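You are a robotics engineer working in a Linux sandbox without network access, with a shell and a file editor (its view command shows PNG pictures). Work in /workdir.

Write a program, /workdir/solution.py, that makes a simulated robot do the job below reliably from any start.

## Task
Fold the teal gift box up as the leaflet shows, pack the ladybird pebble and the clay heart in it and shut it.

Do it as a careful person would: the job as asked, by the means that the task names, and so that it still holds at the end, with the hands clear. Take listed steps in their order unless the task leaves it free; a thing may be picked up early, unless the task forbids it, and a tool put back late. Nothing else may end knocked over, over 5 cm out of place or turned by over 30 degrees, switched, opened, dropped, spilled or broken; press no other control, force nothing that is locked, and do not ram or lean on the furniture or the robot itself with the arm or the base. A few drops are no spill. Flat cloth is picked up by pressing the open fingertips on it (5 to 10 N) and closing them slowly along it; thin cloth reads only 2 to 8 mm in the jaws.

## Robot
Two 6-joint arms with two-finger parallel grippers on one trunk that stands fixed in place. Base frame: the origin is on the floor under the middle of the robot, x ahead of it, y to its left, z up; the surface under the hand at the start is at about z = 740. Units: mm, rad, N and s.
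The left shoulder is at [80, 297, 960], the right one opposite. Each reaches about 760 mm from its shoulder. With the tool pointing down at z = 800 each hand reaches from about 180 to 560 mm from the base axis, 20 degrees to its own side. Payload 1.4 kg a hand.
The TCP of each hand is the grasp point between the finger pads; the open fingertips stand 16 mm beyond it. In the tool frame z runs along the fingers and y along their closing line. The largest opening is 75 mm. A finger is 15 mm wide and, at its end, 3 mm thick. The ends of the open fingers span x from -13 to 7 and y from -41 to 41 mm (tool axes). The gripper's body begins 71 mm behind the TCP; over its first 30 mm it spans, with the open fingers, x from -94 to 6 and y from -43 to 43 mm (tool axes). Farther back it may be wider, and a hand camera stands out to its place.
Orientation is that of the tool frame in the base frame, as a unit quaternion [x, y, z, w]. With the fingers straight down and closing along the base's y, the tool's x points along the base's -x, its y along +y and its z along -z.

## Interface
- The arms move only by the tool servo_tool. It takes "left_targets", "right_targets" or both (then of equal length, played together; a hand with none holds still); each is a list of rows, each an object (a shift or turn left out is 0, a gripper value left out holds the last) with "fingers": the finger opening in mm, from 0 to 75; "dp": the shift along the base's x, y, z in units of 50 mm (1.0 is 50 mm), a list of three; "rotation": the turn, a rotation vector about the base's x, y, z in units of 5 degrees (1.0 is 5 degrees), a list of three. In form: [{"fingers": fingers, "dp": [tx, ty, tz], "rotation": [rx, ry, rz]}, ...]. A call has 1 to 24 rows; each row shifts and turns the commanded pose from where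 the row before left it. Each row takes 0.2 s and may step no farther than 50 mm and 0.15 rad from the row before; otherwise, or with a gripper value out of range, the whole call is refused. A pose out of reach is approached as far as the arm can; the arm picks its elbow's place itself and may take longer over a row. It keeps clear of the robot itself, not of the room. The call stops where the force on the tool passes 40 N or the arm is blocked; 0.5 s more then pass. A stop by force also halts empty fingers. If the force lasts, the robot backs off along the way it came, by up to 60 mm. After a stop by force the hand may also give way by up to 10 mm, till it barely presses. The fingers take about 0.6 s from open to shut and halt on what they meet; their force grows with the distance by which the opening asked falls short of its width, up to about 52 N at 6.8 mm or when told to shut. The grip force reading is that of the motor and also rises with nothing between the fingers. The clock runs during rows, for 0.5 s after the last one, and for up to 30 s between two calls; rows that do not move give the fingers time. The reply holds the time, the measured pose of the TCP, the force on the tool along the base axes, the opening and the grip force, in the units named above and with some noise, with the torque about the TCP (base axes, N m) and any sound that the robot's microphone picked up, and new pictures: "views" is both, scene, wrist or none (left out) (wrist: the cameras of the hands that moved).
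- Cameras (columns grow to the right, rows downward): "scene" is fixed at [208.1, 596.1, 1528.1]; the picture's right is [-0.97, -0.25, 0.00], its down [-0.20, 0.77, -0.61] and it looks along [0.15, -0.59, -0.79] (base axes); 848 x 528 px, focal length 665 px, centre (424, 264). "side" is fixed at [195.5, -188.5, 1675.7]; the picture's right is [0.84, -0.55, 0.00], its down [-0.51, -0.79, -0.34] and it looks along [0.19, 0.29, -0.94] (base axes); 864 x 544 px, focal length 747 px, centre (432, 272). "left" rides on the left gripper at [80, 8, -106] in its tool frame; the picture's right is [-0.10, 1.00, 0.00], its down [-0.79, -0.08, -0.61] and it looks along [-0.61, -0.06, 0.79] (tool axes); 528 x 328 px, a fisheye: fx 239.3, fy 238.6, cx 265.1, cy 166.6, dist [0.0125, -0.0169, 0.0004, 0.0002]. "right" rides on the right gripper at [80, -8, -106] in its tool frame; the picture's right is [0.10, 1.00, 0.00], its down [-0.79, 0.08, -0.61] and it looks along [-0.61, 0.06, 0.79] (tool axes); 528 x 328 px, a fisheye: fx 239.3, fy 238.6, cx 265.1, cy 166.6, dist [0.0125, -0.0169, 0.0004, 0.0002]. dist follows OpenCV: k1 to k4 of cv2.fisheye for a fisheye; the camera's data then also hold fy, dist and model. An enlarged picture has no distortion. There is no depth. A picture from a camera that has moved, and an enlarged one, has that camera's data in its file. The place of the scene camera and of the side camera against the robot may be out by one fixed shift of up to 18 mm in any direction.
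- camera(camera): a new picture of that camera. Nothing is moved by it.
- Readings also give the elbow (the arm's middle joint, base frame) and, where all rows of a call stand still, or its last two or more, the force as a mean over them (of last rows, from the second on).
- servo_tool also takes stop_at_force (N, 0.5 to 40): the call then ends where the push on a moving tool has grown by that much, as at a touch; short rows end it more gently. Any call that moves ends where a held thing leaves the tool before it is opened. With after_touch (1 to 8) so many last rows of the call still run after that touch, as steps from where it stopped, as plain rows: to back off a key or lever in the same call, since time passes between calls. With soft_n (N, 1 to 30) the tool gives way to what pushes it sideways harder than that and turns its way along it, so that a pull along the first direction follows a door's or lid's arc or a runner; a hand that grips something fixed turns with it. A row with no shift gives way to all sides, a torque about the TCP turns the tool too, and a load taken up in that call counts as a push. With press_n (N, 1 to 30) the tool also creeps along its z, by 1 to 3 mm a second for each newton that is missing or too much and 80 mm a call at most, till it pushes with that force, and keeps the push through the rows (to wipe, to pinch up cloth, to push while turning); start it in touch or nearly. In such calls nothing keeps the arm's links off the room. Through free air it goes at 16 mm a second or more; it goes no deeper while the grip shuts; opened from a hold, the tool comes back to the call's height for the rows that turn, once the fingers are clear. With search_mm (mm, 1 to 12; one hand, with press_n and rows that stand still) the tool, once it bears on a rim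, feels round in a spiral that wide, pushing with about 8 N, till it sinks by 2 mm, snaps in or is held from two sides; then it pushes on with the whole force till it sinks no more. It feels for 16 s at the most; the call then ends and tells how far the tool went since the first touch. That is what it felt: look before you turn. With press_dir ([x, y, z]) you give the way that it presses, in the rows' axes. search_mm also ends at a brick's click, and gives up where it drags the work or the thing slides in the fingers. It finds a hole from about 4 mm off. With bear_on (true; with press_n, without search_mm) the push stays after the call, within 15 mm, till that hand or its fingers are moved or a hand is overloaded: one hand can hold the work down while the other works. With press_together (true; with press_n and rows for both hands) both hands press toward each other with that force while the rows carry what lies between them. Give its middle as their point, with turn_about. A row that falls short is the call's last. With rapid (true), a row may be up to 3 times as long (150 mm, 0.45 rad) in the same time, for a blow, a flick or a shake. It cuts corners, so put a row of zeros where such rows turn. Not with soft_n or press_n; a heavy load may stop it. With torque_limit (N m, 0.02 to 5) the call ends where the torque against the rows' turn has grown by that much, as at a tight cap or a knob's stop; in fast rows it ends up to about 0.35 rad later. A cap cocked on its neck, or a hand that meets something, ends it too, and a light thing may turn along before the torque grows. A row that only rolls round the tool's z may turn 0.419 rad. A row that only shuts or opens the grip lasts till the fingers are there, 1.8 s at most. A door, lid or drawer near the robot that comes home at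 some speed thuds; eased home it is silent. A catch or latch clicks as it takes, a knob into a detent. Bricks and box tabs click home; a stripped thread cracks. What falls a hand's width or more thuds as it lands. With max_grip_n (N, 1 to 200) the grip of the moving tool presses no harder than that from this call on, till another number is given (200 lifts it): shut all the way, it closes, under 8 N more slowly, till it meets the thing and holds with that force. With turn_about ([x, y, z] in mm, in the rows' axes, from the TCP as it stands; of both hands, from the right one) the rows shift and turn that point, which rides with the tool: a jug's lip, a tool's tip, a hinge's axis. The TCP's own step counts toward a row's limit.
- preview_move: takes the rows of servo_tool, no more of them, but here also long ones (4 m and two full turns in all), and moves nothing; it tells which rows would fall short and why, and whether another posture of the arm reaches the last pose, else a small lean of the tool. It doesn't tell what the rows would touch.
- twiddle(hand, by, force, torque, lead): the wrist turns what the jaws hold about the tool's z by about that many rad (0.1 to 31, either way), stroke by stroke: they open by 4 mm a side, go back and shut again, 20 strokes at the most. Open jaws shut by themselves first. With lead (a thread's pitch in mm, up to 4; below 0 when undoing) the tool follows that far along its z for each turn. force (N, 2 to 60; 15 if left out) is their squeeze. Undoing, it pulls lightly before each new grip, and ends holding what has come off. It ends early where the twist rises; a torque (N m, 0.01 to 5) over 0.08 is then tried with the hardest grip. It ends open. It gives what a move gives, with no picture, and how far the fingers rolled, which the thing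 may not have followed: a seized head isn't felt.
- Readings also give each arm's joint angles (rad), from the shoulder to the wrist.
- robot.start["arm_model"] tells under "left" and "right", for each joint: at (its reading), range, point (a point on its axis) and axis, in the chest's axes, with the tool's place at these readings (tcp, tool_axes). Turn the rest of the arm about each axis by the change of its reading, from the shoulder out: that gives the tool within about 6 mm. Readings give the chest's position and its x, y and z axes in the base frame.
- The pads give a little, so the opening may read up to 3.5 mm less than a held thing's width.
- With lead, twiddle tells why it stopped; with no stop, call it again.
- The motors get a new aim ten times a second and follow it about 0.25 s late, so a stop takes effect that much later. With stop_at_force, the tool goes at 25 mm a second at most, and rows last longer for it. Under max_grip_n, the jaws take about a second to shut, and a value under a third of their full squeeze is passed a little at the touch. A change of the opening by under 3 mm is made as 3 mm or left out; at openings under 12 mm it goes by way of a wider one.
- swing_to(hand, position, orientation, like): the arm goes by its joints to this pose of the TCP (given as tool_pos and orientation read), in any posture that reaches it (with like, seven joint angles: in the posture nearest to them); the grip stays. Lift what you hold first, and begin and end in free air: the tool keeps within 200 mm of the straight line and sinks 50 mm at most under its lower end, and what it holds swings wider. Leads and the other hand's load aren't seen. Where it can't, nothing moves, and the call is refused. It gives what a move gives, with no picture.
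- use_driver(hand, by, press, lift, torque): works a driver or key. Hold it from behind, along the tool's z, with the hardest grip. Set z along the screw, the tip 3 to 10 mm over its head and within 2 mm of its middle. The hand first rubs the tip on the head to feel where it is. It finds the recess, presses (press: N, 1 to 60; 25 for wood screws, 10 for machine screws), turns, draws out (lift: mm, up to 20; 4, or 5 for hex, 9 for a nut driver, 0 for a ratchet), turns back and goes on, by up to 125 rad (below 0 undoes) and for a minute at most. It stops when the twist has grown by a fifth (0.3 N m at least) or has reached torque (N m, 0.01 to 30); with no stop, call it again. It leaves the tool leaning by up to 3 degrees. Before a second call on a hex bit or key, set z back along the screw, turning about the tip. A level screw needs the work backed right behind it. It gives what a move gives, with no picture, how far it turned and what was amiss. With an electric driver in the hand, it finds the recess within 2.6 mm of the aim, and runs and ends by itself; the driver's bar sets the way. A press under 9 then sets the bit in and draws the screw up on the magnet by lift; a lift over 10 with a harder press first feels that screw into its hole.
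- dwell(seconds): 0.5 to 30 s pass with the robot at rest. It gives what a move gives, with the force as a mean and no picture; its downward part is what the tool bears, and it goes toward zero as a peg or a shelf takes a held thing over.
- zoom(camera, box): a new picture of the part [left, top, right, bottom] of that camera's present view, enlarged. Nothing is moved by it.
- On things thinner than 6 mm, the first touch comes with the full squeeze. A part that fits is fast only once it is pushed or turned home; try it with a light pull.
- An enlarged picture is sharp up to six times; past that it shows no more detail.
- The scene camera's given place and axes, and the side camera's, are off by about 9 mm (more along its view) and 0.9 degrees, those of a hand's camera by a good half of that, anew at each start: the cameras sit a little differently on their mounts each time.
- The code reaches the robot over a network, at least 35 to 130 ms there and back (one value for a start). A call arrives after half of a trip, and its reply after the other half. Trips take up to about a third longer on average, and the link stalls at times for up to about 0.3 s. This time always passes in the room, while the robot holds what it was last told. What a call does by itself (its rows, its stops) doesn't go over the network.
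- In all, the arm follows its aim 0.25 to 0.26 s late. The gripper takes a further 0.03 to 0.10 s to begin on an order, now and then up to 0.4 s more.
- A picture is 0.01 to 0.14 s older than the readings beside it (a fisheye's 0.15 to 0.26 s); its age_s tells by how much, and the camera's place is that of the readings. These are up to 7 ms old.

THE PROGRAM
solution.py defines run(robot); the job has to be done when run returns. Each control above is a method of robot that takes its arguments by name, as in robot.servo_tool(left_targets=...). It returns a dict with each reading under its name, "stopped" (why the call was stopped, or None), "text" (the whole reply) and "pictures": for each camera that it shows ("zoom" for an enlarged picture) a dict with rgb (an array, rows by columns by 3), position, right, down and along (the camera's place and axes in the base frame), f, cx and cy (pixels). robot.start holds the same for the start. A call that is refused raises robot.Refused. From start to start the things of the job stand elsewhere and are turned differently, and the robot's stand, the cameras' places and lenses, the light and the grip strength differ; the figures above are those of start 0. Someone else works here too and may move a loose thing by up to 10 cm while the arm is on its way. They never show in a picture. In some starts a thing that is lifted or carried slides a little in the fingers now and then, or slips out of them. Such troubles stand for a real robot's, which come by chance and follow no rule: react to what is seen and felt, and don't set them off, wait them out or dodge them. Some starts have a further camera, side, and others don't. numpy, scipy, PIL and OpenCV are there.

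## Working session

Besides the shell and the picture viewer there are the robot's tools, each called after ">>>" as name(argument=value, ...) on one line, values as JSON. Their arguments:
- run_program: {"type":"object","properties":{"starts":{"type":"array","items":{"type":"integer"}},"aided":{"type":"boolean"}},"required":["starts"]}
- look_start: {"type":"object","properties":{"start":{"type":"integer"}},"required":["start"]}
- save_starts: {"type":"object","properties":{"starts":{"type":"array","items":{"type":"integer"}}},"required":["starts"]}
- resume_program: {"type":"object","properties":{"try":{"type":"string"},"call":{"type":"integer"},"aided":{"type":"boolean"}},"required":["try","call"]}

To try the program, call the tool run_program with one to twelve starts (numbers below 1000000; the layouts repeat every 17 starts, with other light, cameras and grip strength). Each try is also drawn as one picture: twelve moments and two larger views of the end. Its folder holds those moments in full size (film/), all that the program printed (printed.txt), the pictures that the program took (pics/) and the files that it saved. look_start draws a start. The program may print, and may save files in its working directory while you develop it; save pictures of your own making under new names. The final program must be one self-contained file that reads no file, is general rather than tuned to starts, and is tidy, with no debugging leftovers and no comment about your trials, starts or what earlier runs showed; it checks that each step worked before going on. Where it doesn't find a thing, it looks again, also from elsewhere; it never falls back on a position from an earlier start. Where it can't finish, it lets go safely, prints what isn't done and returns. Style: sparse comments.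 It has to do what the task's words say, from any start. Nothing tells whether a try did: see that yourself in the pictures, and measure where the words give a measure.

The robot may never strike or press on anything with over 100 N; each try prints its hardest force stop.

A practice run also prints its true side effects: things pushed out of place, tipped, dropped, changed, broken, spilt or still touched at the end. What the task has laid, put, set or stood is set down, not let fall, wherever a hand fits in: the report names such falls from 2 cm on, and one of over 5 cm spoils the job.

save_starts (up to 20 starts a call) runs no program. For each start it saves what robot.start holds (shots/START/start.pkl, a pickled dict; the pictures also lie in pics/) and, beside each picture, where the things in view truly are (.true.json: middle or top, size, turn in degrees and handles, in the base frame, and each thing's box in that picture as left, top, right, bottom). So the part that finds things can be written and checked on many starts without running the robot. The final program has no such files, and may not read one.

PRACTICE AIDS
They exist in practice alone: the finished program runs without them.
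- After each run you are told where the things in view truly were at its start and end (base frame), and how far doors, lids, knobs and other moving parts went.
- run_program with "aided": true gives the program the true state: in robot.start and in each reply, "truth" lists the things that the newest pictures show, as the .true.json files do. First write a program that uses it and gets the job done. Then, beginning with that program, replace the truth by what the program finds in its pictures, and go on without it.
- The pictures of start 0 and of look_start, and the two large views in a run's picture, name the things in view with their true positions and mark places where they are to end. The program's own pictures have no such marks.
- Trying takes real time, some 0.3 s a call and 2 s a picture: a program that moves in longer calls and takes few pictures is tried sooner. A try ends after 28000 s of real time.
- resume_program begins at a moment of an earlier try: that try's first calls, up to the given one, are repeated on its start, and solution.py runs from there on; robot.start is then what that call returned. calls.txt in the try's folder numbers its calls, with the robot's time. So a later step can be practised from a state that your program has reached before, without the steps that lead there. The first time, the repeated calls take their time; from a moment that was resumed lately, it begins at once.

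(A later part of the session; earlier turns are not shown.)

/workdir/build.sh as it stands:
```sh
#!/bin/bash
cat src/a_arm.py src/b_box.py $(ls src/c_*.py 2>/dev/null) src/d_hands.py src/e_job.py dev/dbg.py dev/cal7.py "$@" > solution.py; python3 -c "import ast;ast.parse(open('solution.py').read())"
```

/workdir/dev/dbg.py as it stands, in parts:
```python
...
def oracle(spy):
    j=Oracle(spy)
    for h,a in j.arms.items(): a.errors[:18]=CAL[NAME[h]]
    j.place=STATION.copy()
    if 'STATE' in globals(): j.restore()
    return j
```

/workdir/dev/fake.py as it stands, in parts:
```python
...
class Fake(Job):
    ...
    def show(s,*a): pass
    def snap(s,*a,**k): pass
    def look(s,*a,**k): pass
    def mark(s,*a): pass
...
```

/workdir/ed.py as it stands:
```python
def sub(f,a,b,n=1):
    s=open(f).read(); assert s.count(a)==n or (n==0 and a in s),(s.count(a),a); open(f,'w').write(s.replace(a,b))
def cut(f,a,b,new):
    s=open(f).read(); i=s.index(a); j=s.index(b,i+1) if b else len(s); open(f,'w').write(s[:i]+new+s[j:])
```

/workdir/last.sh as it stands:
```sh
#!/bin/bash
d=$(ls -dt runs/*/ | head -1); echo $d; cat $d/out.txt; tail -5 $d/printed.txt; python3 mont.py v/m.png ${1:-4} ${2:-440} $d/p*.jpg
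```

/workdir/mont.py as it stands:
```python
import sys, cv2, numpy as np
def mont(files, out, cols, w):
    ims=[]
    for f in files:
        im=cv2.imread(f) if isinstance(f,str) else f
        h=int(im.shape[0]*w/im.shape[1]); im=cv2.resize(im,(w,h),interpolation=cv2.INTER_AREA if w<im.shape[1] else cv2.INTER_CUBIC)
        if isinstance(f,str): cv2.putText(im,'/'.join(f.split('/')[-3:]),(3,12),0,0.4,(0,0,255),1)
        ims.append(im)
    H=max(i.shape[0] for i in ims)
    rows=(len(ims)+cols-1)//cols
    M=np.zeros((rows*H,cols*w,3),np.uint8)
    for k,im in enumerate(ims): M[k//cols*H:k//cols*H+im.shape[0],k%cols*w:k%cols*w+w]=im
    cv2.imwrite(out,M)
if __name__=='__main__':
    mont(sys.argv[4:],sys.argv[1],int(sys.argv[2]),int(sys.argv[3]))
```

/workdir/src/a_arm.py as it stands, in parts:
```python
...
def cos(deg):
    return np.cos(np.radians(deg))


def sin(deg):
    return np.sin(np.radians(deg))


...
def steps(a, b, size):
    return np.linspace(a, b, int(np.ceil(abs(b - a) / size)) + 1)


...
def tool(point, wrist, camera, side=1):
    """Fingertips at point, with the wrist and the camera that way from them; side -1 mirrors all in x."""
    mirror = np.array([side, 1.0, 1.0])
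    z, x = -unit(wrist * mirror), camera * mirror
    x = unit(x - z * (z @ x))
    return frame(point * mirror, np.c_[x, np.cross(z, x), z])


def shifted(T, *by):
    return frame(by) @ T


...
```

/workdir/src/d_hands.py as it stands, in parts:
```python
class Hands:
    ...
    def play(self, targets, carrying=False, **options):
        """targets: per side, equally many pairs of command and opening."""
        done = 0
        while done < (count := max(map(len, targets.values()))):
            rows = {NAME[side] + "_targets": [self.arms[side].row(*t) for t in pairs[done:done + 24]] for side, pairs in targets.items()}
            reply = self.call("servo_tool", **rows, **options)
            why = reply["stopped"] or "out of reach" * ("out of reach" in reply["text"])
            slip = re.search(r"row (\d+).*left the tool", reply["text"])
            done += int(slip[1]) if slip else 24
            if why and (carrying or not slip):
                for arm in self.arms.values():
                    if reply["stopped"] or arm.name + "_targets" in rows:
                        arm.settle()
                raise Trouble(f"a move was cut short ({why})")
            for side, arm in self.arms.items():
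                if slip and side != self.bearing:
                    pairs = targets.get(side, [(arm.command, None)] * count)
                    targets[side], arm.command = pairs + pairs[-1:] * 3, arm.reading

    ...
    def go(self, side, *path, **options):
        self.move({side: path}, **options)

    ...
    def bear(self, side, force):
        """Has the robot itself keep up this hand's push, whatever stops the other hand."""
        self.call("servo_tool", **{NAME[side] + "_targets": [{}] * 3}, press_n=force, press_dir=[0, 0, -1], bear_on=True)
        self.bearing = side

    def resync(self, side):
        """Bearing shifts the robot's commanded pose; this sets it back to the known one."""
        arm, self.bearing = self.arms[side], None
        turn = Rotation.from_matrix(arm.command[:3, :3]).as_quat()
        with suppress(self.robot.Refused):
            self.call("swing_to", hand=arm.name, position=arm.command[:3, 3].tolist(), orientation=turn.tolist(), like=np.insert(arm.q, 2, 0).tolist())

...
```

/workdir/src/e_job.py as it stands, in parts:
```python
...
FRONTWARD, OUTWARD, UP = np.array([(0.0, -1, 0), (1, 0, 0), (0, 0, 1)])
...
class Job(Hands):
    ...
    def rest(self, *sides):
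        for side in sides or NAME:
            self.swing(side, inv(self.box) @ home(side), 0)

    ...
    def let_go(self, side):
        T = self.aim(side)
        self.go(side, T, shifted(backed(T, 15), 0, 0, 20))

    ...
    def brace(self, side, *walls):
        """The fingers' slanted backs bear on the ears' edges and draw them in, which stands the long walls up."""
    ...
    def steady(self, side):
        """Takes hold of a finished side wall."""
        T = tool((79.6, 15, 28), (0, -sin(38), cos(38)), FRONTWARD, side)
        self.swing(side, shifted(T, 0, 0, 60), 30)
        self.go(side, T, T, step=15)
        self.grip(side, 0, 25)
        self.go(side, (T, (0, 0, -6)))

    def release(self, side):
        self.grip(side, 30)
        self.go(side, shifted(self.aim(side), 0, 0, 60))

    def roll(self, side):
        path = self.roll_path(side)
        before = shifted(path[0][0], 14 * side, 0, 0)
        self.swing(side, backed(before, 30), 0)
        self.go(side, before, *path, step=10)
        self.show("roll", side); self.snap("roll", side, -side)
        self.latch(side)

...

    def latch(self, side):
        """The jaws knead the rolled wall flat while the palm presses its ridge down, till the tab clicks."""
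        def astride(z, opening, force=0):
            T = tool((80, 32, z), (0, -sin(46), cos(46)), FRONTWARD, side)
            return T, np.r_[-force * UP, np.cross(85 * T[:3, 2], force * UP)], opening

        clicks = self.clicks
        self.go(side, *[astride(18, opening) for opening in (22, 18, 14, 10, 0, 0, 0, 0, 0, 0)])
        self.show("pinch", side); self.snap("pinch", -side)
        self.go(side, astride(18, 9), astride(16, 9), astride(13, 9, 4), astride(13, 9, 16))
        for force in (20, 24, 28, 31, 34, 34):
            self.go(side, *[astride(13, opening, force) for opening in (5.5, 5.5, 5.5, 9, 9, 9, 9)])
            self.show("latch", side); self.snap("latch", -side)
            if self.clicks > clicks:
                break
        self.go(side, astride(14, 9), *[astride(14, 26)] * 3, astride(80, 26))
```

```bash
cd /workdir; ./last.sh 5 380
```

```text
runs/080_start7/
213 t=371 look [407.0, -2.0, 741.0] -89.0 0 front=88 back=90 feL=105 beL=106 iL=20 feR=94 beR=95
216 roll R p [72.4 33.4 24.1] err [-1.6  1.4  6.1] F [ 3.9 -3.3  4.2] o 26.2 g 2.9 q [ 41.  32. 126. -19. 119.  26.]
218 t=384 roll [407.0, -2.0, 741.0] -89.0 0 front=88 back=90 feL=106 beL=107 feR=90 beR=90 oR=90 tR=20 iR=136
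220 rolled o=90.4 t=19.7 i=136.5 tab x=55.4 z=11.7 f=87.6 b=89.7 [72.4 33.4 24.1] palm [ 72.3 -28.2  82.6] F [ 3.9 -3.3  4.2] 26.2 2.9
MARK rolled 220
  >> 221 stopped in row 2 (right hand): the held thing left the tool; the commanded pose is now the measured one
224 jaws 20 o=90.3 t=40.8 i=126.7 tab x=65.0 z=6.7 f=87.7 b=89.8 [77.5 34.9 24.9] palm [ 72.3 -27.1  82.8] F [ 1.9 -2.   3. ] 20.2 0.7
227 jaws 13 o=90.5 t=49.6 i=125.1 tab x=72.0 z=4.8 f=87.8 b=89.9 [79.7 35.5 25.1] palm [ 73.7 -26.6  82.7] F [ 2.8 -3.6  3. ] 13.9 12.3
  >> 228 stopped in row 2 (right hand): the held thing left the tool; the commanded pose is now the measured one
231 out o=90.4 t=53.6 i=122.4 tab x=73.1 z=4.3 f=87.8 b=89.9 [81.6 36.7 24.8] palm [ 75.  -25.6  82.2] F [ 1.1 -1.4  3.7] 13.6 4.4
234 6 o=90.4 t=56.5 i=121.1 tab x=74.7 z=4.0 f=87.8 b=89.9 [82.  36.9 19.3] palm [ 74.9 -25.5  76.6] F [-1.   0.9  6.6] 13.3 3.3
237 10 o=90.4 t=58.2 i=120.1 tab x=75.4 z=3.8 f=87.9 b=90.0 [81.7 35.6 15.2] palm [ 74.8 -26.5  72.8] F [-0.3 -0.6  9. ] 13.1 2.6
  >> 238 stopped in row 2 (right hand): the held thing left the tool; the commanded pose is now the measured one
241 14 o=90.3 t=61.9 i=117.4 tab x=76.2 z=3.4 f=87.9 b=89.9 [81.3 34.2 13.3] palm [ 74.4 -27.5  71.3] F [ 2.  -0.8 14.6] 13.0 0.3
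244 16 o=90.3 t=63.5 i=116.0 tab x=76.4 z=3.2 f=87.9 b=89.9 [82.1 33.8 12.3] palm [ 74.8 -27.6  70.6] F [-0.  -0.5 16.1] 13.0 1.2
247 18 o=90.1 t=66.0 i=113.7 tab x=76.5 z=3.0 f=88.0 b=89.9 [81.9 33.3 11.7] palm [ 74.6 -28.1  70. ] F [-0.8  0.2 18. ] 13.0 0.8
250 20 o=89.9 t=73.7 i=106.4 tab x=76.6 z=2.1 f=88.0 b=89.9 [82.1 32.9 10.1] palm [ 74.2 -28.1  68.7] F [ 0.9 -1.4 20.6] 13.1 1.7
  >> 251 heard: click
253 22 o=89.8 t=80.3 i=100.1 tab x=76.7 z=1.4 f=88.0 b=90.0 [83.9 31.3  8.2] palm [ 75.9 -29.7  66.9] F [-0.8 -0.5 21.6] 13.1 2.0
256 up o=89.6 t=80.5 i=98.7 tab x=75.4 z=1.4 f=88.2 b=90.2 [82.6 28.  74.5] palm [ 82.9 -31.9 134.7] F [-0.9 -0.4 -3. ] 25.8 0.0
257 bear L p [-55.9  -1.3  47.4] err [-0.6 -0.8 -5.4] F [ 1.5  1.1 20.6] o 18.7 g 0.2 q [ 13.  41. 119.   6.  45. 112.]
258 zero rows L p [-55.9  -1.3  47.4] err [-0.6 -0.8 -5.4] F [ 1.6  1.5 19.6] o 18.7 g 0.0 q [ 13.  41. 119.   6.  45. 112.]
259 free L p [-66.2  -2.8  82.2] err [ 0.2 -2.2 -0.7] F [ 2.   0.5 -3. ] o 20.0 g 0.1 q [ 11.  35. 118.  15.  42. 109.]
261 rest L p [-241.1  -24.   152.1] err [ 0.8 -0.1  2.1] F [ 1.   1.  -1.8] o 0.0 g 40.3 q [ -3.  19. 102.  55.  64.   1.]
262 sync L p [-241.3  -23.3  151.9] err [0.6 0.6 1.9] F [-0.4  6.4 -0.4] o 0.0 g 39.9 q [ -3.  19. 102.  55.  64.   1.]
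263 sync L p [-241.3  -25.2  168.6] err [ 0.6 -1.3 -1.4] F [ 0.8 -0.7 -1.8] o 0.0 g 40.4 q [ -3.  18. 100.  59.  64.   1.]
267 t=421 look [405.0, 0.0, 741.0] -88.0 0 feL=100 beL=100 iL=20 feR=89 beR=89 oR=90 tR=80 iR=99
```

```bash
cd /workdir
python3 - <<'E'
from ed import *
f='src/e_job.py'
cut(f,'    def latch(',None,'''    def latch(self, side):
        """The jaws hold the rolled wall's foot over its slot while the palm presses the ridge down, till the tab clicks."""
        def astride(z, opening, force=0):
            T = tool((82, 32, z), (-0.07, -sin(46), cos(46)), FRONTWARD, side)
            return [(T, np.r_[-force * UP, np.cross(85 * T[:3, 2], force * UP + min(force, 3) * side * OUTWARD)], opening)] * 4

        clicks = self.clicks
        self.go(side, *astride(18, 20), *astride(18, 13), *astride(15, 13, 6), *astride(13, 13, 15))
        for force in (19, 22, 24, 26, 28, 30, 33):
            clicked = self.clicks > clicks
            self.go(side, *astride(13, 13, force) * 2)
            self.show("latch", side); self.snap("latch", -side)
            if clicked:
                break
        self.go(side, *astride(14, 13)[:1], *astride(14, 26), *astride(80, 26)[:1])
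''')
E
cat > dev/x2.py <<'E'
def main(spy):
    j=oracle(spy)
    j.brace(-1,'front','back'); j.bear(-1,18); j.look()
    j.roll(1); j.rest(1); j.let_go(-1); j.rest(); j.resync(-1); j.look(); j.mark('rollR')
    if j.clicks:
        j.steady(1); j.look(); j.roll(-1); j.rest(-1); j.release(1); j.rest(); j.show('rest',-1); j.look(); j.mark('rollL')
E
./build.sh runs/069_start7/mark_ears4.txt dev/x2.py
```

```text
(no output)
```

>>> resume_program(try="069_start7", call=205, aided=true)

```text
start 7: the program ran to its end; ended at 425 s after 40 calls; force stops 0; side effects: none; picture: runs/081_start7/film.png
truly, at the start (base frame, mm): teal gift box middle [364.0, -8.0, 741.0], turned -98.0 degrees; ladybird pebble middle [286.0, 249.0, 751.0], turned -126.0 degrees; teal gift box inside top [368.0, -8.0, 743.0], turned -98.0 degrees; clay heart middle [290.0, -398.0, 748.0], turned -104.0 degrees; teal gift box right inner wall middle [340.0, -187.0, 741.0], turned to -0.0 degrees (shut 90.0, open 0.0); teal gift box right wall top middle [345.0, -154.0, 741.0], turned to -0.0 degrees (shut 90.0, open 0.0); teal gift box right outer wall middle [349.0, -121.0, 741.0], turned to -0.0 degrees (shut 90.0, open 0.0); teal gift box right back ear middle [428.0, -118.0, 741.0], turned to 0.0 degrees (shut 90.0, open 0.0); teal gift box right lid wing middle [507.0, -122.0, 741.0], turned to 0.0 degrees (shut 90.0, open 0.0); teal gift box right front ear middle [273.0, -98.0, 741.0], turned to -0.0 degrees (shut 90.0, open 0.0); teal gift box left front ear middle [300.0, 103.0, 741.0], turned to -0.0 degrees (shut 90.0, open 0.0); teal gift box front wall middle [286.0, 3.0, 741.0], turned to 0.0 degrees (shut 90.0, open 0.0); teal gift box back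 wall middle [443.0, -18.0, 741.0], turned to -0.0 degrees (shut 90.0, open 0.0); teal gift box left outer wall middle [379.0, 105.0, 741.0], turned to -0.0 degrees (shut 90.0, open 0.0); teal gift box left wall top middle [384.0, 139.0, 741.0], turned to -0.0 degrees (shut 90.0, open 0.0); teal gift box lid middle [520.0, -28.0, 741.0], turned to -0.0 degrees (shut 90.0, open 0.0)
truly, at the end (base frame, mm): teal gift box middle [407.0, -1.0, 741.0], turned -89.0 degrees; ladybird pebble middle [286.0, 249.0, 751.0], turned -126.0 degrees; teal gift box inside top [411.0, -1.0, 743.0], turned -89.0 degrees; clay heart middle [290.0, -398.0, 748.0], turned -104.0 degrees; teal gift box left inner wall middle [403.0, 178.0, 752.0], turned to 19.6 degrees (shut 90.0, open 0.0); teal gift box right wall top middle [410.0, -122.0, 793.0], turned to 37.1 degrees (shut 90.0, open 0.0); teal gift box right inner wall middle [410.0, -94.0, 805.0], turned to 73.3 degrees (shut 90.0, open 0.0); teal gift box left lid wing middle [479.0, 95.0, 847.0], turned to 0.0 degrees (shut 90.0, open 0.0); teal gift box left wall top middle [404.0, 147.0, 742.0], turned to 0.7 degrees (shut 90.0, open 0.0); teal gift box right lid wing middle [483.0, -93.0, 847.0], turned to 0.1 degrees (shut 90.0, open 0.0); teal gift box right outer wall middle [410.0, -103.0, 766.0], turned to 51.8 degrees (shut 90.0, open 0.0); teal gift box right front ear middle [373.0, -82.0, 775.0], turned to 89.4 degrees (shut 90.0, open 0.0); teal gift box left outer wall middle [404.0, 113.0, 742.0], turned to 0.3 degrees (shut 90.0, open 0.0); teal gift box left front ear middle [369.0, 74.0, 775.0], turned to 100.3 degrees (shut 90.0, open 0.0); teal gift box right back ear middle [444.0, -80.0, 774.0], turned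 to 89.1 degrees (shut 90.0, open 0.0); teal gift box left back ear middle [440.0, 76.0, 774.0], turned to 99.9 degrees (shut 90.0, open 0.0)
truly, parts that move: teal gift box right inner wall turns from 90 (shut) to 0 (open) degrees: -0 at the start, -0 to 136.5 on the way, 73.3 at the end; teal gift box right wall top turns from 90 (shut) to 0 (open) degrees: -0 at the start, -0 to 64.8 on the way, 37.1 at the end; teal gift box right outer wall turns from 90 (shut) to 0 (open) degrees: -0 at the start, -0 to 90.5 on the way, 51.8 at the end; teal gift box right back ear turns from 90 (shut) to 0 (open) degrees: 0 at the start, 0 to 95.3 on the way, 89.1 at the end; teal gift box right lid wing turns from 90 (shut) to 0 (open) degrees: 0 at the start, 0 to 1.3 on the way, 0.1 at the end; teal gift box right front ear turns from 90 (shut) to 0 (open) degrees: -0 at the start, -0 to 94.1 on the way, 89.4 at the end; teal gift box left front ear turns from 90 (shut) to 0 (open) degrees: -0 at the start, -0 to 108.1 on the way, 100.3 at the end; teal gift box front wall turns from 90 (shut) to 0 (open) degrees: 0 at the start, 0 to 88.2 on the way, 74.9 at the end
```

```bash
cd /workdir; ./last.sh 5 380; d=$(ls -dt runs/*/ | head -1); python3 mont.py v/m.png 3 600 $(ls $d/pics/*.png | tail -3)
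```

```text
runs/081_start7/
213 t=371 look [407.0, -2.0, 741.0] -89.0 0 front=88 back=90 feL=105 beL=106 iL=20 feR=94 beR=95
216 roll R p [72.4 33.4 24.1] err [-1.6  1.4  6.1] F [ 3.9 -3.3  4.2] o 26.2 g 2.9 q [ 41.  32. 126. -19. 119.  26.]
218 t=384 roll [407.0, -2.0, 741.0] -89.0 0 front=88 back=90 feL=106 beL=107 feR=90 beR=90 oR=90 tR=20 iR=136
  >> 219 stopped in row 3 (right hand): the held thing left the tool; the commanded pose is now the measured one
  >> 220 stopped in row 3 (right hand): the held thing left the tool; the commanded pose is now the measured one
222 latch R p [81.6 33.1 12.1] err [-0.4  1.1 -0.9] F [-0.1  0.2 17.3] o 11.5 g 5.8 q [ 42.  35. 123. -16. 124.  25.]
223 t=394 latch [408.0, -1.0, 741.0] -89.0 0 front=88 back=90 feL=107 beL=109 feR=90 beR=90 oR=90 tR=62 iR=118
224 latch R p [81.7 31.6 10.7] err [-0.3 -0.4 -2.3] F [ 0.4 -1.4 21.4] o 11.7 g 6.0 q [ 42.  35. 123. -16. 124.  25.]
225 t=396 latch [408.0, -1.0, 741.0] -89.0 0 front=88 back=90 feL=107 beL=109 feR=90 beR=90 oR=90 tR=63 iR=117
226 latch R p [82.9 30.6  9.8] err [ 0.9 -1.4 -3.2] F [-0.  -1.1 22.4] o 11.7 g 6.4 q [ 42.  35. 123. -16. 124.  25.]
227 t=398 latch [408.0, -1.0, 741.0] -89.0 0 front=88 back=90 feL=107 beL=109 feR=90 beR=90 oR=90 tR=63 iR=117
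228 latch R p [83.1 30.2  8.6] err [ 1.1 -1.8 -4.4] F [ 0.2 -0.3 24.3] o 11.7 g 5.9 q [ 42.  35. 124. -17. 124.  25.]
229 t=400 latch [408.0, -1.0, 741.0] -89.0 0 front=88 back=90 feL=107 beL=109 feR=90 beR=90 oR=90 tR=64 iR=116
230 latch R p [84.  28.4  5. ] err [ 2.  -3.6 -8. ] F [ 1.1 -1.  25.7] o 11.7 g 6.6 q [ 42.  36. 123. -16. 124.  25.]
231 t=402 latch [408.0, -1.0, 741.0] -89.0 0 front=88 back=90 feL=107 beL=109 feR=90 beR=90 oR=90 tR=64 iR=116
232 latch R p [84.2 28.1  3.9] err [ 2.2 -3.9 -9.1] F [-0.5 -0.7 26.2] o 11.7 g 6.8 q [ 42.  36. 123. -16. 124.  25.]
233 t=404 latch [408.0, -1.0, 741.0] -89.0 0 front=88 back=90 feL=107 beL=109 feR=90 beR=90 oR=90 tR=64 iR=116
234 latch R p [84.1 27.8  3.4] err [ 2.1 -4.2 -9.6] F [-1.6 -0.3 29.2] o 11.7 g 6.6 q [ 42.  36. 124. -16. 124.  25.]
235 t=407 latch [408.0, -1.0, 741.0] -89.0 0 front=88 back=90 feL=107 beL=109 feR=90 beR=90 oR=90 tR=65 iR=115
245 t=425 look [407.0, -1.0, 741.0] -89.0 0 feL=100 beL=100 iL=20 feR=89 beR=89 oR=52 tR=37 iR=73
MARK rollR 245
```

View /workdir/v/m.png

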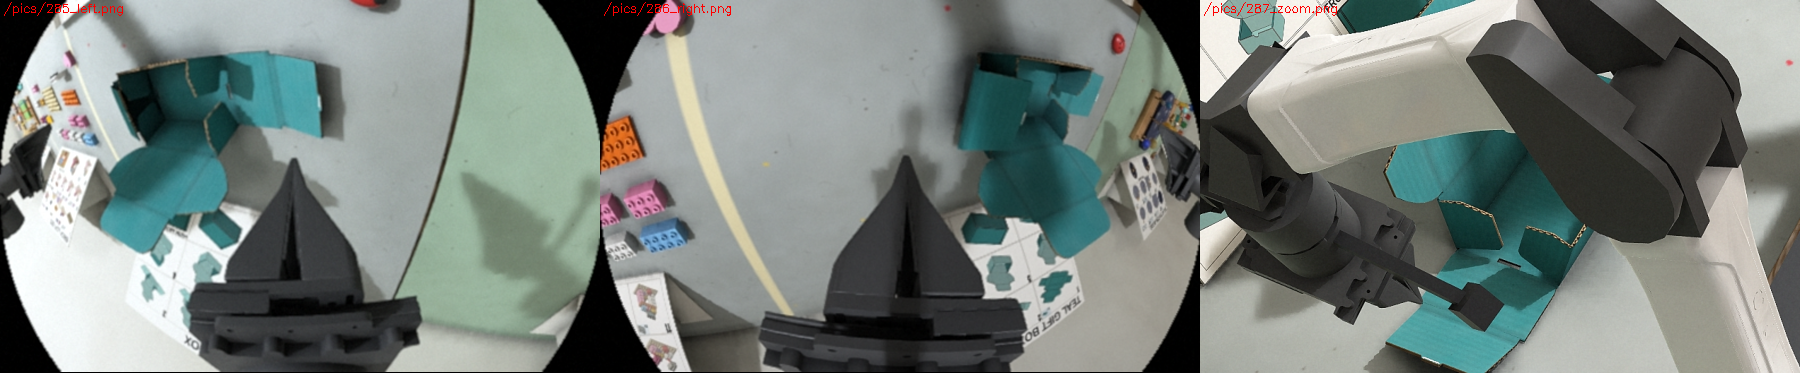

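```bash
cd /workdir
python3 - <<'E'
from ed import *
f='src/e_job.py'
cut(f,'    def latch(',None,'''    def latch(self, side):
        """The palm presses the rolled wall's ridge while the jaws rock its foot across the slot, till the tab clicks."""
        def astride(tilt, force=0, opening=None):
            T = tool((76 + 85 * tilt, 32, 13 if force else 18), (-tilt, -sin(46), cos(46)), FRONTWARD, side)
            return T, np.r_[-force * UP, np.cross(85 * T[:3, 2], force * UP)], opening

        clicks = self.clicks
        self.go(side, *[astride(0.05, 0, 20)] * 3, *[astride(0.08, 0, 12)] * 4)
        snug = (self.arms[side].opening - 7) / 65
        tilts = snug + steps(0.03, -0.045, 0.004)
        self.go(side, astride(tilts[0], 5))
        for force in (23, 26, 29, 32):
            self.go(side, *[astride(tilt, force) for tilt in tilts])
            self.show("latch", side); self.snap("latch", -side)
            tilts = tilts[::-1]
            if self.clicks > clicks:
                break
        self.go(side, *[astride(0.02, 26)] * 10)
        self.snap("latch", -side)
        self.go(side, astride(0.02), *[astride(0.02, 0, 26)] * 3, shifted(astride(0.02)[0], 0, 0, 62))
''')
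f='src/d_hands.py'
sub(f,"pairs + pairs[-1:] * 3, arm.reading","pairs[:done] + pairs[done - 1:done] * 2 + pairs[done - 1:], arm.reading")
E
./build.sh runs/069_start7/mark_ears4.txt dev/x2.py
```

```text
(no output)
```

>>> resume_program(try="069_start7", call=205, aided=true)

```text
start 7: the program ran to its end; ended at 450 s after 50 calls; force stops 0; side effects: gift box right side is still touched; gift box right inner is still touched; gift box left side is still touched; gift box left inner is still touched; picture: runs/082_start7/film.png
truly, at the start (base frame, mm): teal gift box middle [364.0, -8.0, 741.0], turned -98.0 degrees; ladybird pebble middle [286.0, 249.0, 751.0], turned -126.0 degrees; teal gift box inside top [368.0, -8.0, 743.0], turned -98.0 degrees; clay heart middle [290.0, -398.0, 748.0], turned -104.0 degrees; teal gift box right inner wall middle [340.0, -187.0, 741.0], turned to -0.0 degrees (shut 90.0, open 0.0); teal gift box right wall top middle [345.0, -154.0, 741.0], turned to -0.0 degrees (shut 90.0, open 0.0); teal gift box right outer wall middle [349.0, -121.0, 741.0], turned to -0.0 degrees (shut 90.0, open 0.0); teal gift box right back ear middle [428.0, -118.0, 741.0], turned to 0.0 degrees (shut 90.0, open 0.0); teal gift box right lid wing middle [507.0, -122.0, 741.0], turned to 0.0 degrees (shut 90.0, open 0.0); teal gift box right front ear middle [273.0, -98.0, 741.0], turned to -0.0 degrees (shut 90.0, open 0.0); teal gift box left front ear middle [300.0, 103.0, 741.0], turned to -0.0 degrees (shut 90.0, open 0.0); teal gift box front wall middle [286.0, 3.0, 741.0], turned to 0.0 degrees (shut 90.0, open 0.0); teal gift box back wall middle [443.0, -18.0, 741.0], turned to -0.0 degrees (shut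 90.0, open 0.0); teal gift box left outer wall middle [379.0, 105.0, 741.0], turned to -0.0 degrees (shut 90.0, open 0.0); teal gift box left wall top middle [384.0, 139.0, 741.0], turned to -0.0 degrees (shut 90.0, open 0.0); teal gift box lid middle [520.0, -28.0, 741.0], turned to -0.0 degrees (shut 90.0, open 0.0)
truly, at the end (base frame, mm): teal gift box middle [406.0, -1.0, 742.0], turned -88.0 degrees; ladybird pebble middle [286.0, 249.0, 751.0], turned -126.0 degrees; teal gift box inside top [410.0, 0.0, 743.0], turned -88.0 degrees; clay heart middle [290.0, -398.0, 748.0], turned -104.0 degrees; teal gift box right outer wall middle [410.0, -84.0, 772.0], turned to 90.0 degrees (shut 90.0, open 0.0); teal gift box right inner wall middle [409.0, -77.0, 772.0], turned to 87.4 degrees (shut 90.0, open 0.0); teal gift box left back ear middle [430.0, 80.0, 771.0], turned to 90.1 degrees (shut 90.0, open 0.0); teal gift box left inner wall middle [403.0, 74.0, 777.0], turned to 123.5 degrees (shut 90.0, open 0.0); teal gift box left outer wall middle [403.0, 82.0, 772.0], turned to 90.4 degrees (shut 90.0, open 0.0); teal gift box right front ear middle [381.0, -82.0, 771.0], turned to 89.5 degrees (shut 90.0, open 0.0); teal gift box right wall top middle [409.0, -80.0, 802.0], turned to 93.1 degrees (shut 90.0, open 0.0); teal gift box right back ear middle [437.0, -79.0, 771.0], turned to 89.5 degrees (shut 90.0, open 0.0); teal gift box left wall top middle [403.0, 79.0, 805.0], turned to 51.4 degrees (shut 90.0, open 0.0); teal gift box left front ear middle [375.0, 78.0, 771.0], turned to 90.1 degrees (shut 90.0, open 0.0); teal gift box left lid wing middle [452.0, 96.0, 850.0], turned to 0.0 degrees (shut 90.0, open 0.0); teal gift box back wall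 middle [455.0, 1.0, 772.0], turned to 90.0 degrees (shut 90.0, open 0.0)
truly, parts that move: teal gift box right inner wall turns from 90 (shut) to 0 (open) degrees: -0 at the start, -0 to 136.4 on the way, 87.4 at the end; teal gift box right wall top turns from 90 (shut) to 0 (open) degrees: -0 at the start, -0 to 94 on the way, 93.1 at the end; teal gift box right outer wall turns from 90 (shut) to 0 (open) degrees: -0 at the start, -0 to 90.5 on the way, 90 at the end; teal gift box right back ear turns from 90 (shut) to 0 (open) degrees: 0 at the start, 0 to 95.3 on the way, 89.5 at the end; teal gift box right lid wing turns from 90 (shut) to 0 (open) degrees: 0 at the start, 0 to 1.3 on the way, 0.5 at the end; teal gift box right front ear turns from 90 (shut) to 0 (open) degrees: -0 at the start, -0 to 94.1 on the way, 89.5 at the end; teal gift box left front ear turns from 90 (shut) to 0 (open) degrees: -0 at the start, -0 to 109.8 on the way, 90.1 at the end; teal gift box front wall turns from 90 (shut) to 0 (open) degrees: 0 at the start, 0 to 89.5 on the way, 89.2 at the end
```

```bash
cd /workdir; ./last.sh 5 380; d=$(ls -dt runs/*/ | head -1); python3 mont.py v/m.png 3 600 $(ls $d/pics/*.png | tail -3)
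```

```text
runs/082_start7/
213 t=371 look [406.0, -2.0, 741.0] -89.0 0 front=88 back=89 feL=104 beL=105 iL=20 feR=94 beR=95
216 roll R p [72.1 33.  23.1] err [-1.9  1.   5.1] F [ 5.6 -5.3  5.5] o 26.2 g 3.0 q [ 41.  32. 125. -19. 119.  26.]
218 t=384 roll [407.0, -2.0, 741.0] -89.0 0 front=88 back=89 feL=105 beL=106 feR=90 beR=90 oR=90 tR=20 iR=136
  >> 219 stopped in row 3 (right hand): the held thing left the tool; the commanded pose is now the measured one
  >> 222 stopped in row 17 (right hand): the held thing left the tool; the commanded pose is now the measured one
  >> 223 stopped in row 3 (right hand): the held thing left the tool; the commanded pose is now the measured one
224 latch R p [81.7 31.1  9. ] err [ 2.  -0.9 -4. ] F [-1.9 -0.2 22.9] o 11.4 g 1.1 q [ 42.  35. 124. -18. 123.  26.]
225 t=396 latch [408.0, -1.0, 741.0] -89.0 0 front=89 back=90 feL=108 beL=110 feR=90 beR=90 oR=90 tR=65 iR=114
  >> 226 heard: click
226 latch R p [81.8 27.1  0.6] err [ -4.3  -4.9 -12.4] F [ 3.6 -2.5 26. ] o 13.1 g 10.0 q [ 43.  37. 121. -13. 124.  25.]
227 t=401 latch [408.0, -1.0, 741.0] -89.0 0 front=89 back=90 feL=109 beL=111 oL=2 feR=90 beR=90 oR=90 tR=94 iR=86
  >> 228 stopped in row 3 (right hand): the held thing left the tool; the commanded pose is now the measured one
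230 t=405 latch [408.0, -1.0, 741.0] -88.0 0 front=89 back=90 feL=109 beL=111 feR=89 beR=89 oR=90 tR=93 iR=86
240 t=423 look [406.0, 0.0, 741.0] -88.0 0 feL=100 beL=100 iL=20 feR=89 beR=89 oR=90 tR=93 iR=86
MARK rollR 240
248 t=433 look [405.0, 1.0, 741.0] -87.0 0 front=89 back=90 feL=100 beL=100 iL=20 feR=89 beR=89 oR=90 tR=93 iR=87
251 roll L p [-70.5  32.8  24.1] err [3.5 0.8 6.1] F [-5.8 -6.2  5.8] o 26.1 g 2.9 q [ 40.  33. 124. -15. 119.  34.]
253 t=446 roll [406.0, 0.0, 741.0] -87.0 0 back=90 feL=90 beL=90 oL=90 tL=17 iL=138 feR=90 beR=90 oR=90 tR=93 iR=87
  >> 255 left hand out of reach, approached as far as the arm can: row 1 (row 1: the arm would meet the other arm; short by 15.0 mm and 0.052 rad)
TROUBLE a move was cut short (out of reach)
```

View /workdir/v/m.png

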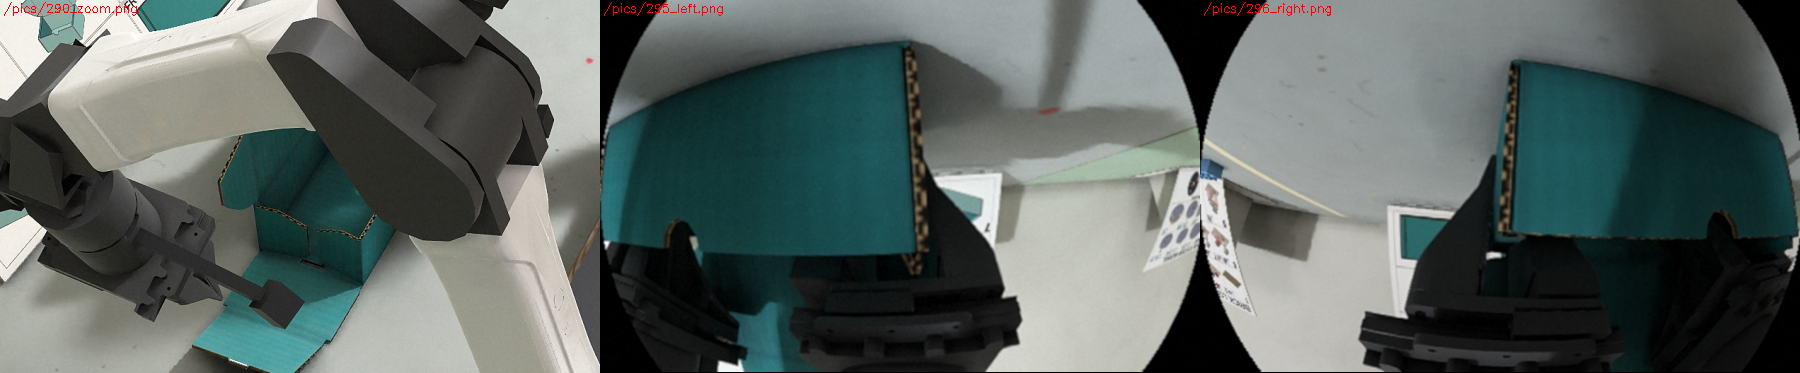

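```bash
cd /workdir; python3 - <<'E'
from ed import *
f='src/e_job.py'
sub(f,'steps(0.03, -0.045, 0.004)','steps(0.015, -0.06, 0.004)')
sub(f,'(23, 26, 29, 32)','(25, 27, 30, 32)')
sub(f,'tool((79.6, 15, 28), (0, -sin(38), cos(38))','tool((79.6, -8, 40), (0, -sin(42), cos(42))')
E
cat > dev/x2.py <<'E'
def main(spy):
    j=oracle(spy)
    j.steady(1); j.bear(1,6); j.look(); j.roll(-1); j.rest(-1); j.release(1); j.rest(); j.resync(1); j.show('rest',-1,1); j.look(); j.mark('rollL')
E
./build.sh runs/082_start7/mark_rollR.txt dev/x2.py
```

```text
(no output)
```

>>> resume_program(try="082_start7", call=240, aided=true)

```text
start 7: the program ran to its end; ended at 476 s after 33 calls; force stops 0; side effects: none; picture: runs/083_start7/film.png
truly, at the start (base frame, mm): teal gift box middle [364.0, -8.0, 741.0], turned -98.0 degrees; ladybird pebble middle [286.0, 249.0, 751.0], turned -126.0 degrees; teal gift box inside top [368.0, -8.0, 743.0], turned -98.0 degrees; clay heart middle [290.0, -398.0, 748.0], turned -104.0 degrees; teal gift box right inner wall middle [340.0, -187.0, 741.0], turned to -0.0 degrees (shut 90.0, open 0.0); teal gift box right wall top middle [345.0, -154.0, 741.0], turned to -0.0 degrees (shut 90.0, open 0.0); teal gift box right outer wall middle [349.0, -121.0, 741.0], turned to -0.0 degrees (shut 90.0, open 0.0); teal gift box right back ear middle [428.0, -118.0, 741.0], turned to 0.0 degrees (shut 90.0, open 0.0); teal gift box right lid wing middle [507.0, -122.0, 741.0], turned to 0.0 degrees (shut 90.0, open 0.0); teal gift box right front ear middle [273.0, -98.0, 741.0], turned to -0.0 degrees (shut 90.0, open 0.0); teal gift box left front ear middle [300.0, 103.0, 741.0], turned to -0.0 degrees (shut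 90.0, open 0.0); teal gift box front wall middle [286.0, 3.0, 741.0], turned to 0.0 degrees (shut 90.0, open 0.0); teal gift box back wall middle [443.0, -18.0, 741.0], turned to -0.0 degrees (shut 90.0, open 0.0); teal gift box left outer wall middle [379.0, 105.0, 741.0], turned to -0.0 degrees (shut 90.0, open 0.0); teal gift box left wall top middle [384.0, 139.0, 741.0], turned to -0.0 degrees (shut 90.0, open 0.0); teal gift box lid middle [520.0, -28.0, 741.0], turned to -0.0 degrees (shut 90.0, open 0.0)
truly, at the end (base frame, mm): teal gift box middle [387.0, -7.0, 741.0], turned -96.0 degrees; ladybird pebble middle [286.0, 249.0, 751.0], turned -126.0 degrees; teal gift box inside top [391.0, -8.0, 743.0], turned -96.0 degrees; clay heart middle [290.0, -398.0, 748.0], turned -104.0 degrees; teal gift box right lid wing middle [426.0, -106.0, 850.0], turned to 0.3 degrees (shut 90.0, open 0.0); teal gift box right wall top middle [378.0, -87.0, 802.0], turned to 91.7 degrees (shut 90.0, open 0.0); teal gift box left lid wing middle [446.0, 81.0, 850.0], turned to 0.0 degrees (shut 90.0, open 0.0); teal gift box right outer wall middle [378.0, -90.0, 772.0], turned to 89.5 degrees (shut 90.0, open 0.0); teal gift box right back ear middle [405.0, -90.0, 771.0], turned to 89.4 degrees (shut 90.0, open 0.0); teal gift box left wall top middle [395.0, 72.0, 802.0], turned to 93.2 degrees (shut 90.0, open 0.0); teal gift box right inner wall middle [378.0, -83.0, 773.0], turned to 87.6 degrees (shut 90.0, open 0.0); teal gift box right front ear middle [350.0, -84.0, 771.0], turned to 89.4 degrees (shut 90.0, open 0.0); teal gift box left outer wall middle [396.0, 76.0, 772.0], turned to 89.5 degrees (shut 90.0, open 0.0); teal gift box left front ear middle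 [368.0, 75.0, 771.0], turned to 89.4 degrees (shut 90.0, open 0.0); teal gift box left inner wall middle [395.0, 69.0, 772.0], turned to 86.1 degrees (shut 90.0, open 0.0); teal gift box left back ear middle [423.0, 69.0, 771.0], turned to 89.4 degrees (shut 90.0, open 0.0)
truly, parts that move: teal gift box right inner wall turns from 90 (shut) to 0 (open) degrees: -0 at the start, -0 to 136.4 on the way, 87.6 at the end; teal gift box right wall top turns from 90 (shut) to 0 (open) degrees: -0 at the start, -0 to 94 on the way, 91.7 at the end; teal gift box right outer wall turns from 90 (shut) to 0 (open) degrees: -0 at the start, -0 to 90.5 on the way, 89.5 at the end; teal gift box right back ear turns from 90 (shut) to 0 (open) degrees: 0 at the start, 0 to 95.3 on the way, 89.4 at the end; teal gift box right lid wing turns from 90 (shut) to 0 (open) degrees: 0 at the start, 0 to 1.3 on the way, 0.3 at the end; teal gift box right front ear turns from 90 (shut) to 0 (open) degrees: -0 at the start, -0 to 94.1 on the way, 89.4 at the end; teal gift box left front ear turns from 90 (shut) to 0 (open) degrees: -0 at the start, -0 to 109.8 on the way, 89.4 at the end; teal gift box front wall turns from 90 (shut) to 0 (open) degrees: 0 at the start, 0 to 89.5 on the way, 89.2 at the end
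```

```bash
cd /workdir; ./last.sh 5 380; d=$(ls -dt runs/*/ | head -1); python3 mont.py v/m.png 3 600 $(ls $d/pics/*.png | tail -3)
```

```text
runs/083_start7/
250 t=432 look [404.0, 1.0, 742.0] -87.0 0 front=89 back=90 feL=100 beL=100 iL=20 feR=89 beR=89 oR=90 tR=93 iR=87
253 roll L p [-70.8  33.1  23.8] err [3.2 1.1 5.8] F [-3.3 -3.9  5.2] o 26.1 g 2.5 q [ 40.  33. 125. -15. 118.  35.]
255 t=446 roll [405.0, 0.0, 741.0] -87.0 0 back=90 feL=90 beL=90 oL=90 tL=20 iL=136 feR=89 beR=89 oR=90 tR=93 iR=87
  >> 256 stopped in row 7 (left hand): the held thing left the tool; the commanded pose is now the measured one
  >> 259 heard: click
259 latch L p [-82.   30.3   8.1] err [-8.4 -1.7 -4.9] F [ 5.9  3.3 22.6] o 11.5 g 0.3 q [ 39.  35. 126. -17. 119.  34.]
260 t=457 latch [407.0, -1.0, 741.0] -88.0 0 front=89 back=90 feL=89 beL=89 oL=89 tL=94 iL=86 feR=89 beR=89 oR=90 tR=93 iR=87
262 t=460 latch [407.0, -1.0, 741.0] -88.0 0 front=89 back=90 feL=89 beL=89 oL=90 tL=94 iL=86 feR=89 beR=89 oR=90 tR=93 iR=87
269 rest L p [-241.9  -13.7  149.5] err [-1.7 -1.6 -0.5] F [ 0.7 -3.5 -0.7] o 0.0 g 40.4 q [ -3.  18. 104.  54.  65.  -0.]
269 rest R p [239.9 -39.6 144.9] err [ 0.8 -3.1 -5.1] F [-0.5 -1.6 -1.8] o 0.0 g 40.1 q [ -1.  18. 105.  52.  68.  -5.]
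273 t=476 look [387.0, -7.0, 741.0] -96.0 0 feL=89 beL=89 oL=90 tL=93 iL=86 feR=89 beR=89 oR=90 tR=92 iR=88
MARK rollL 273
```

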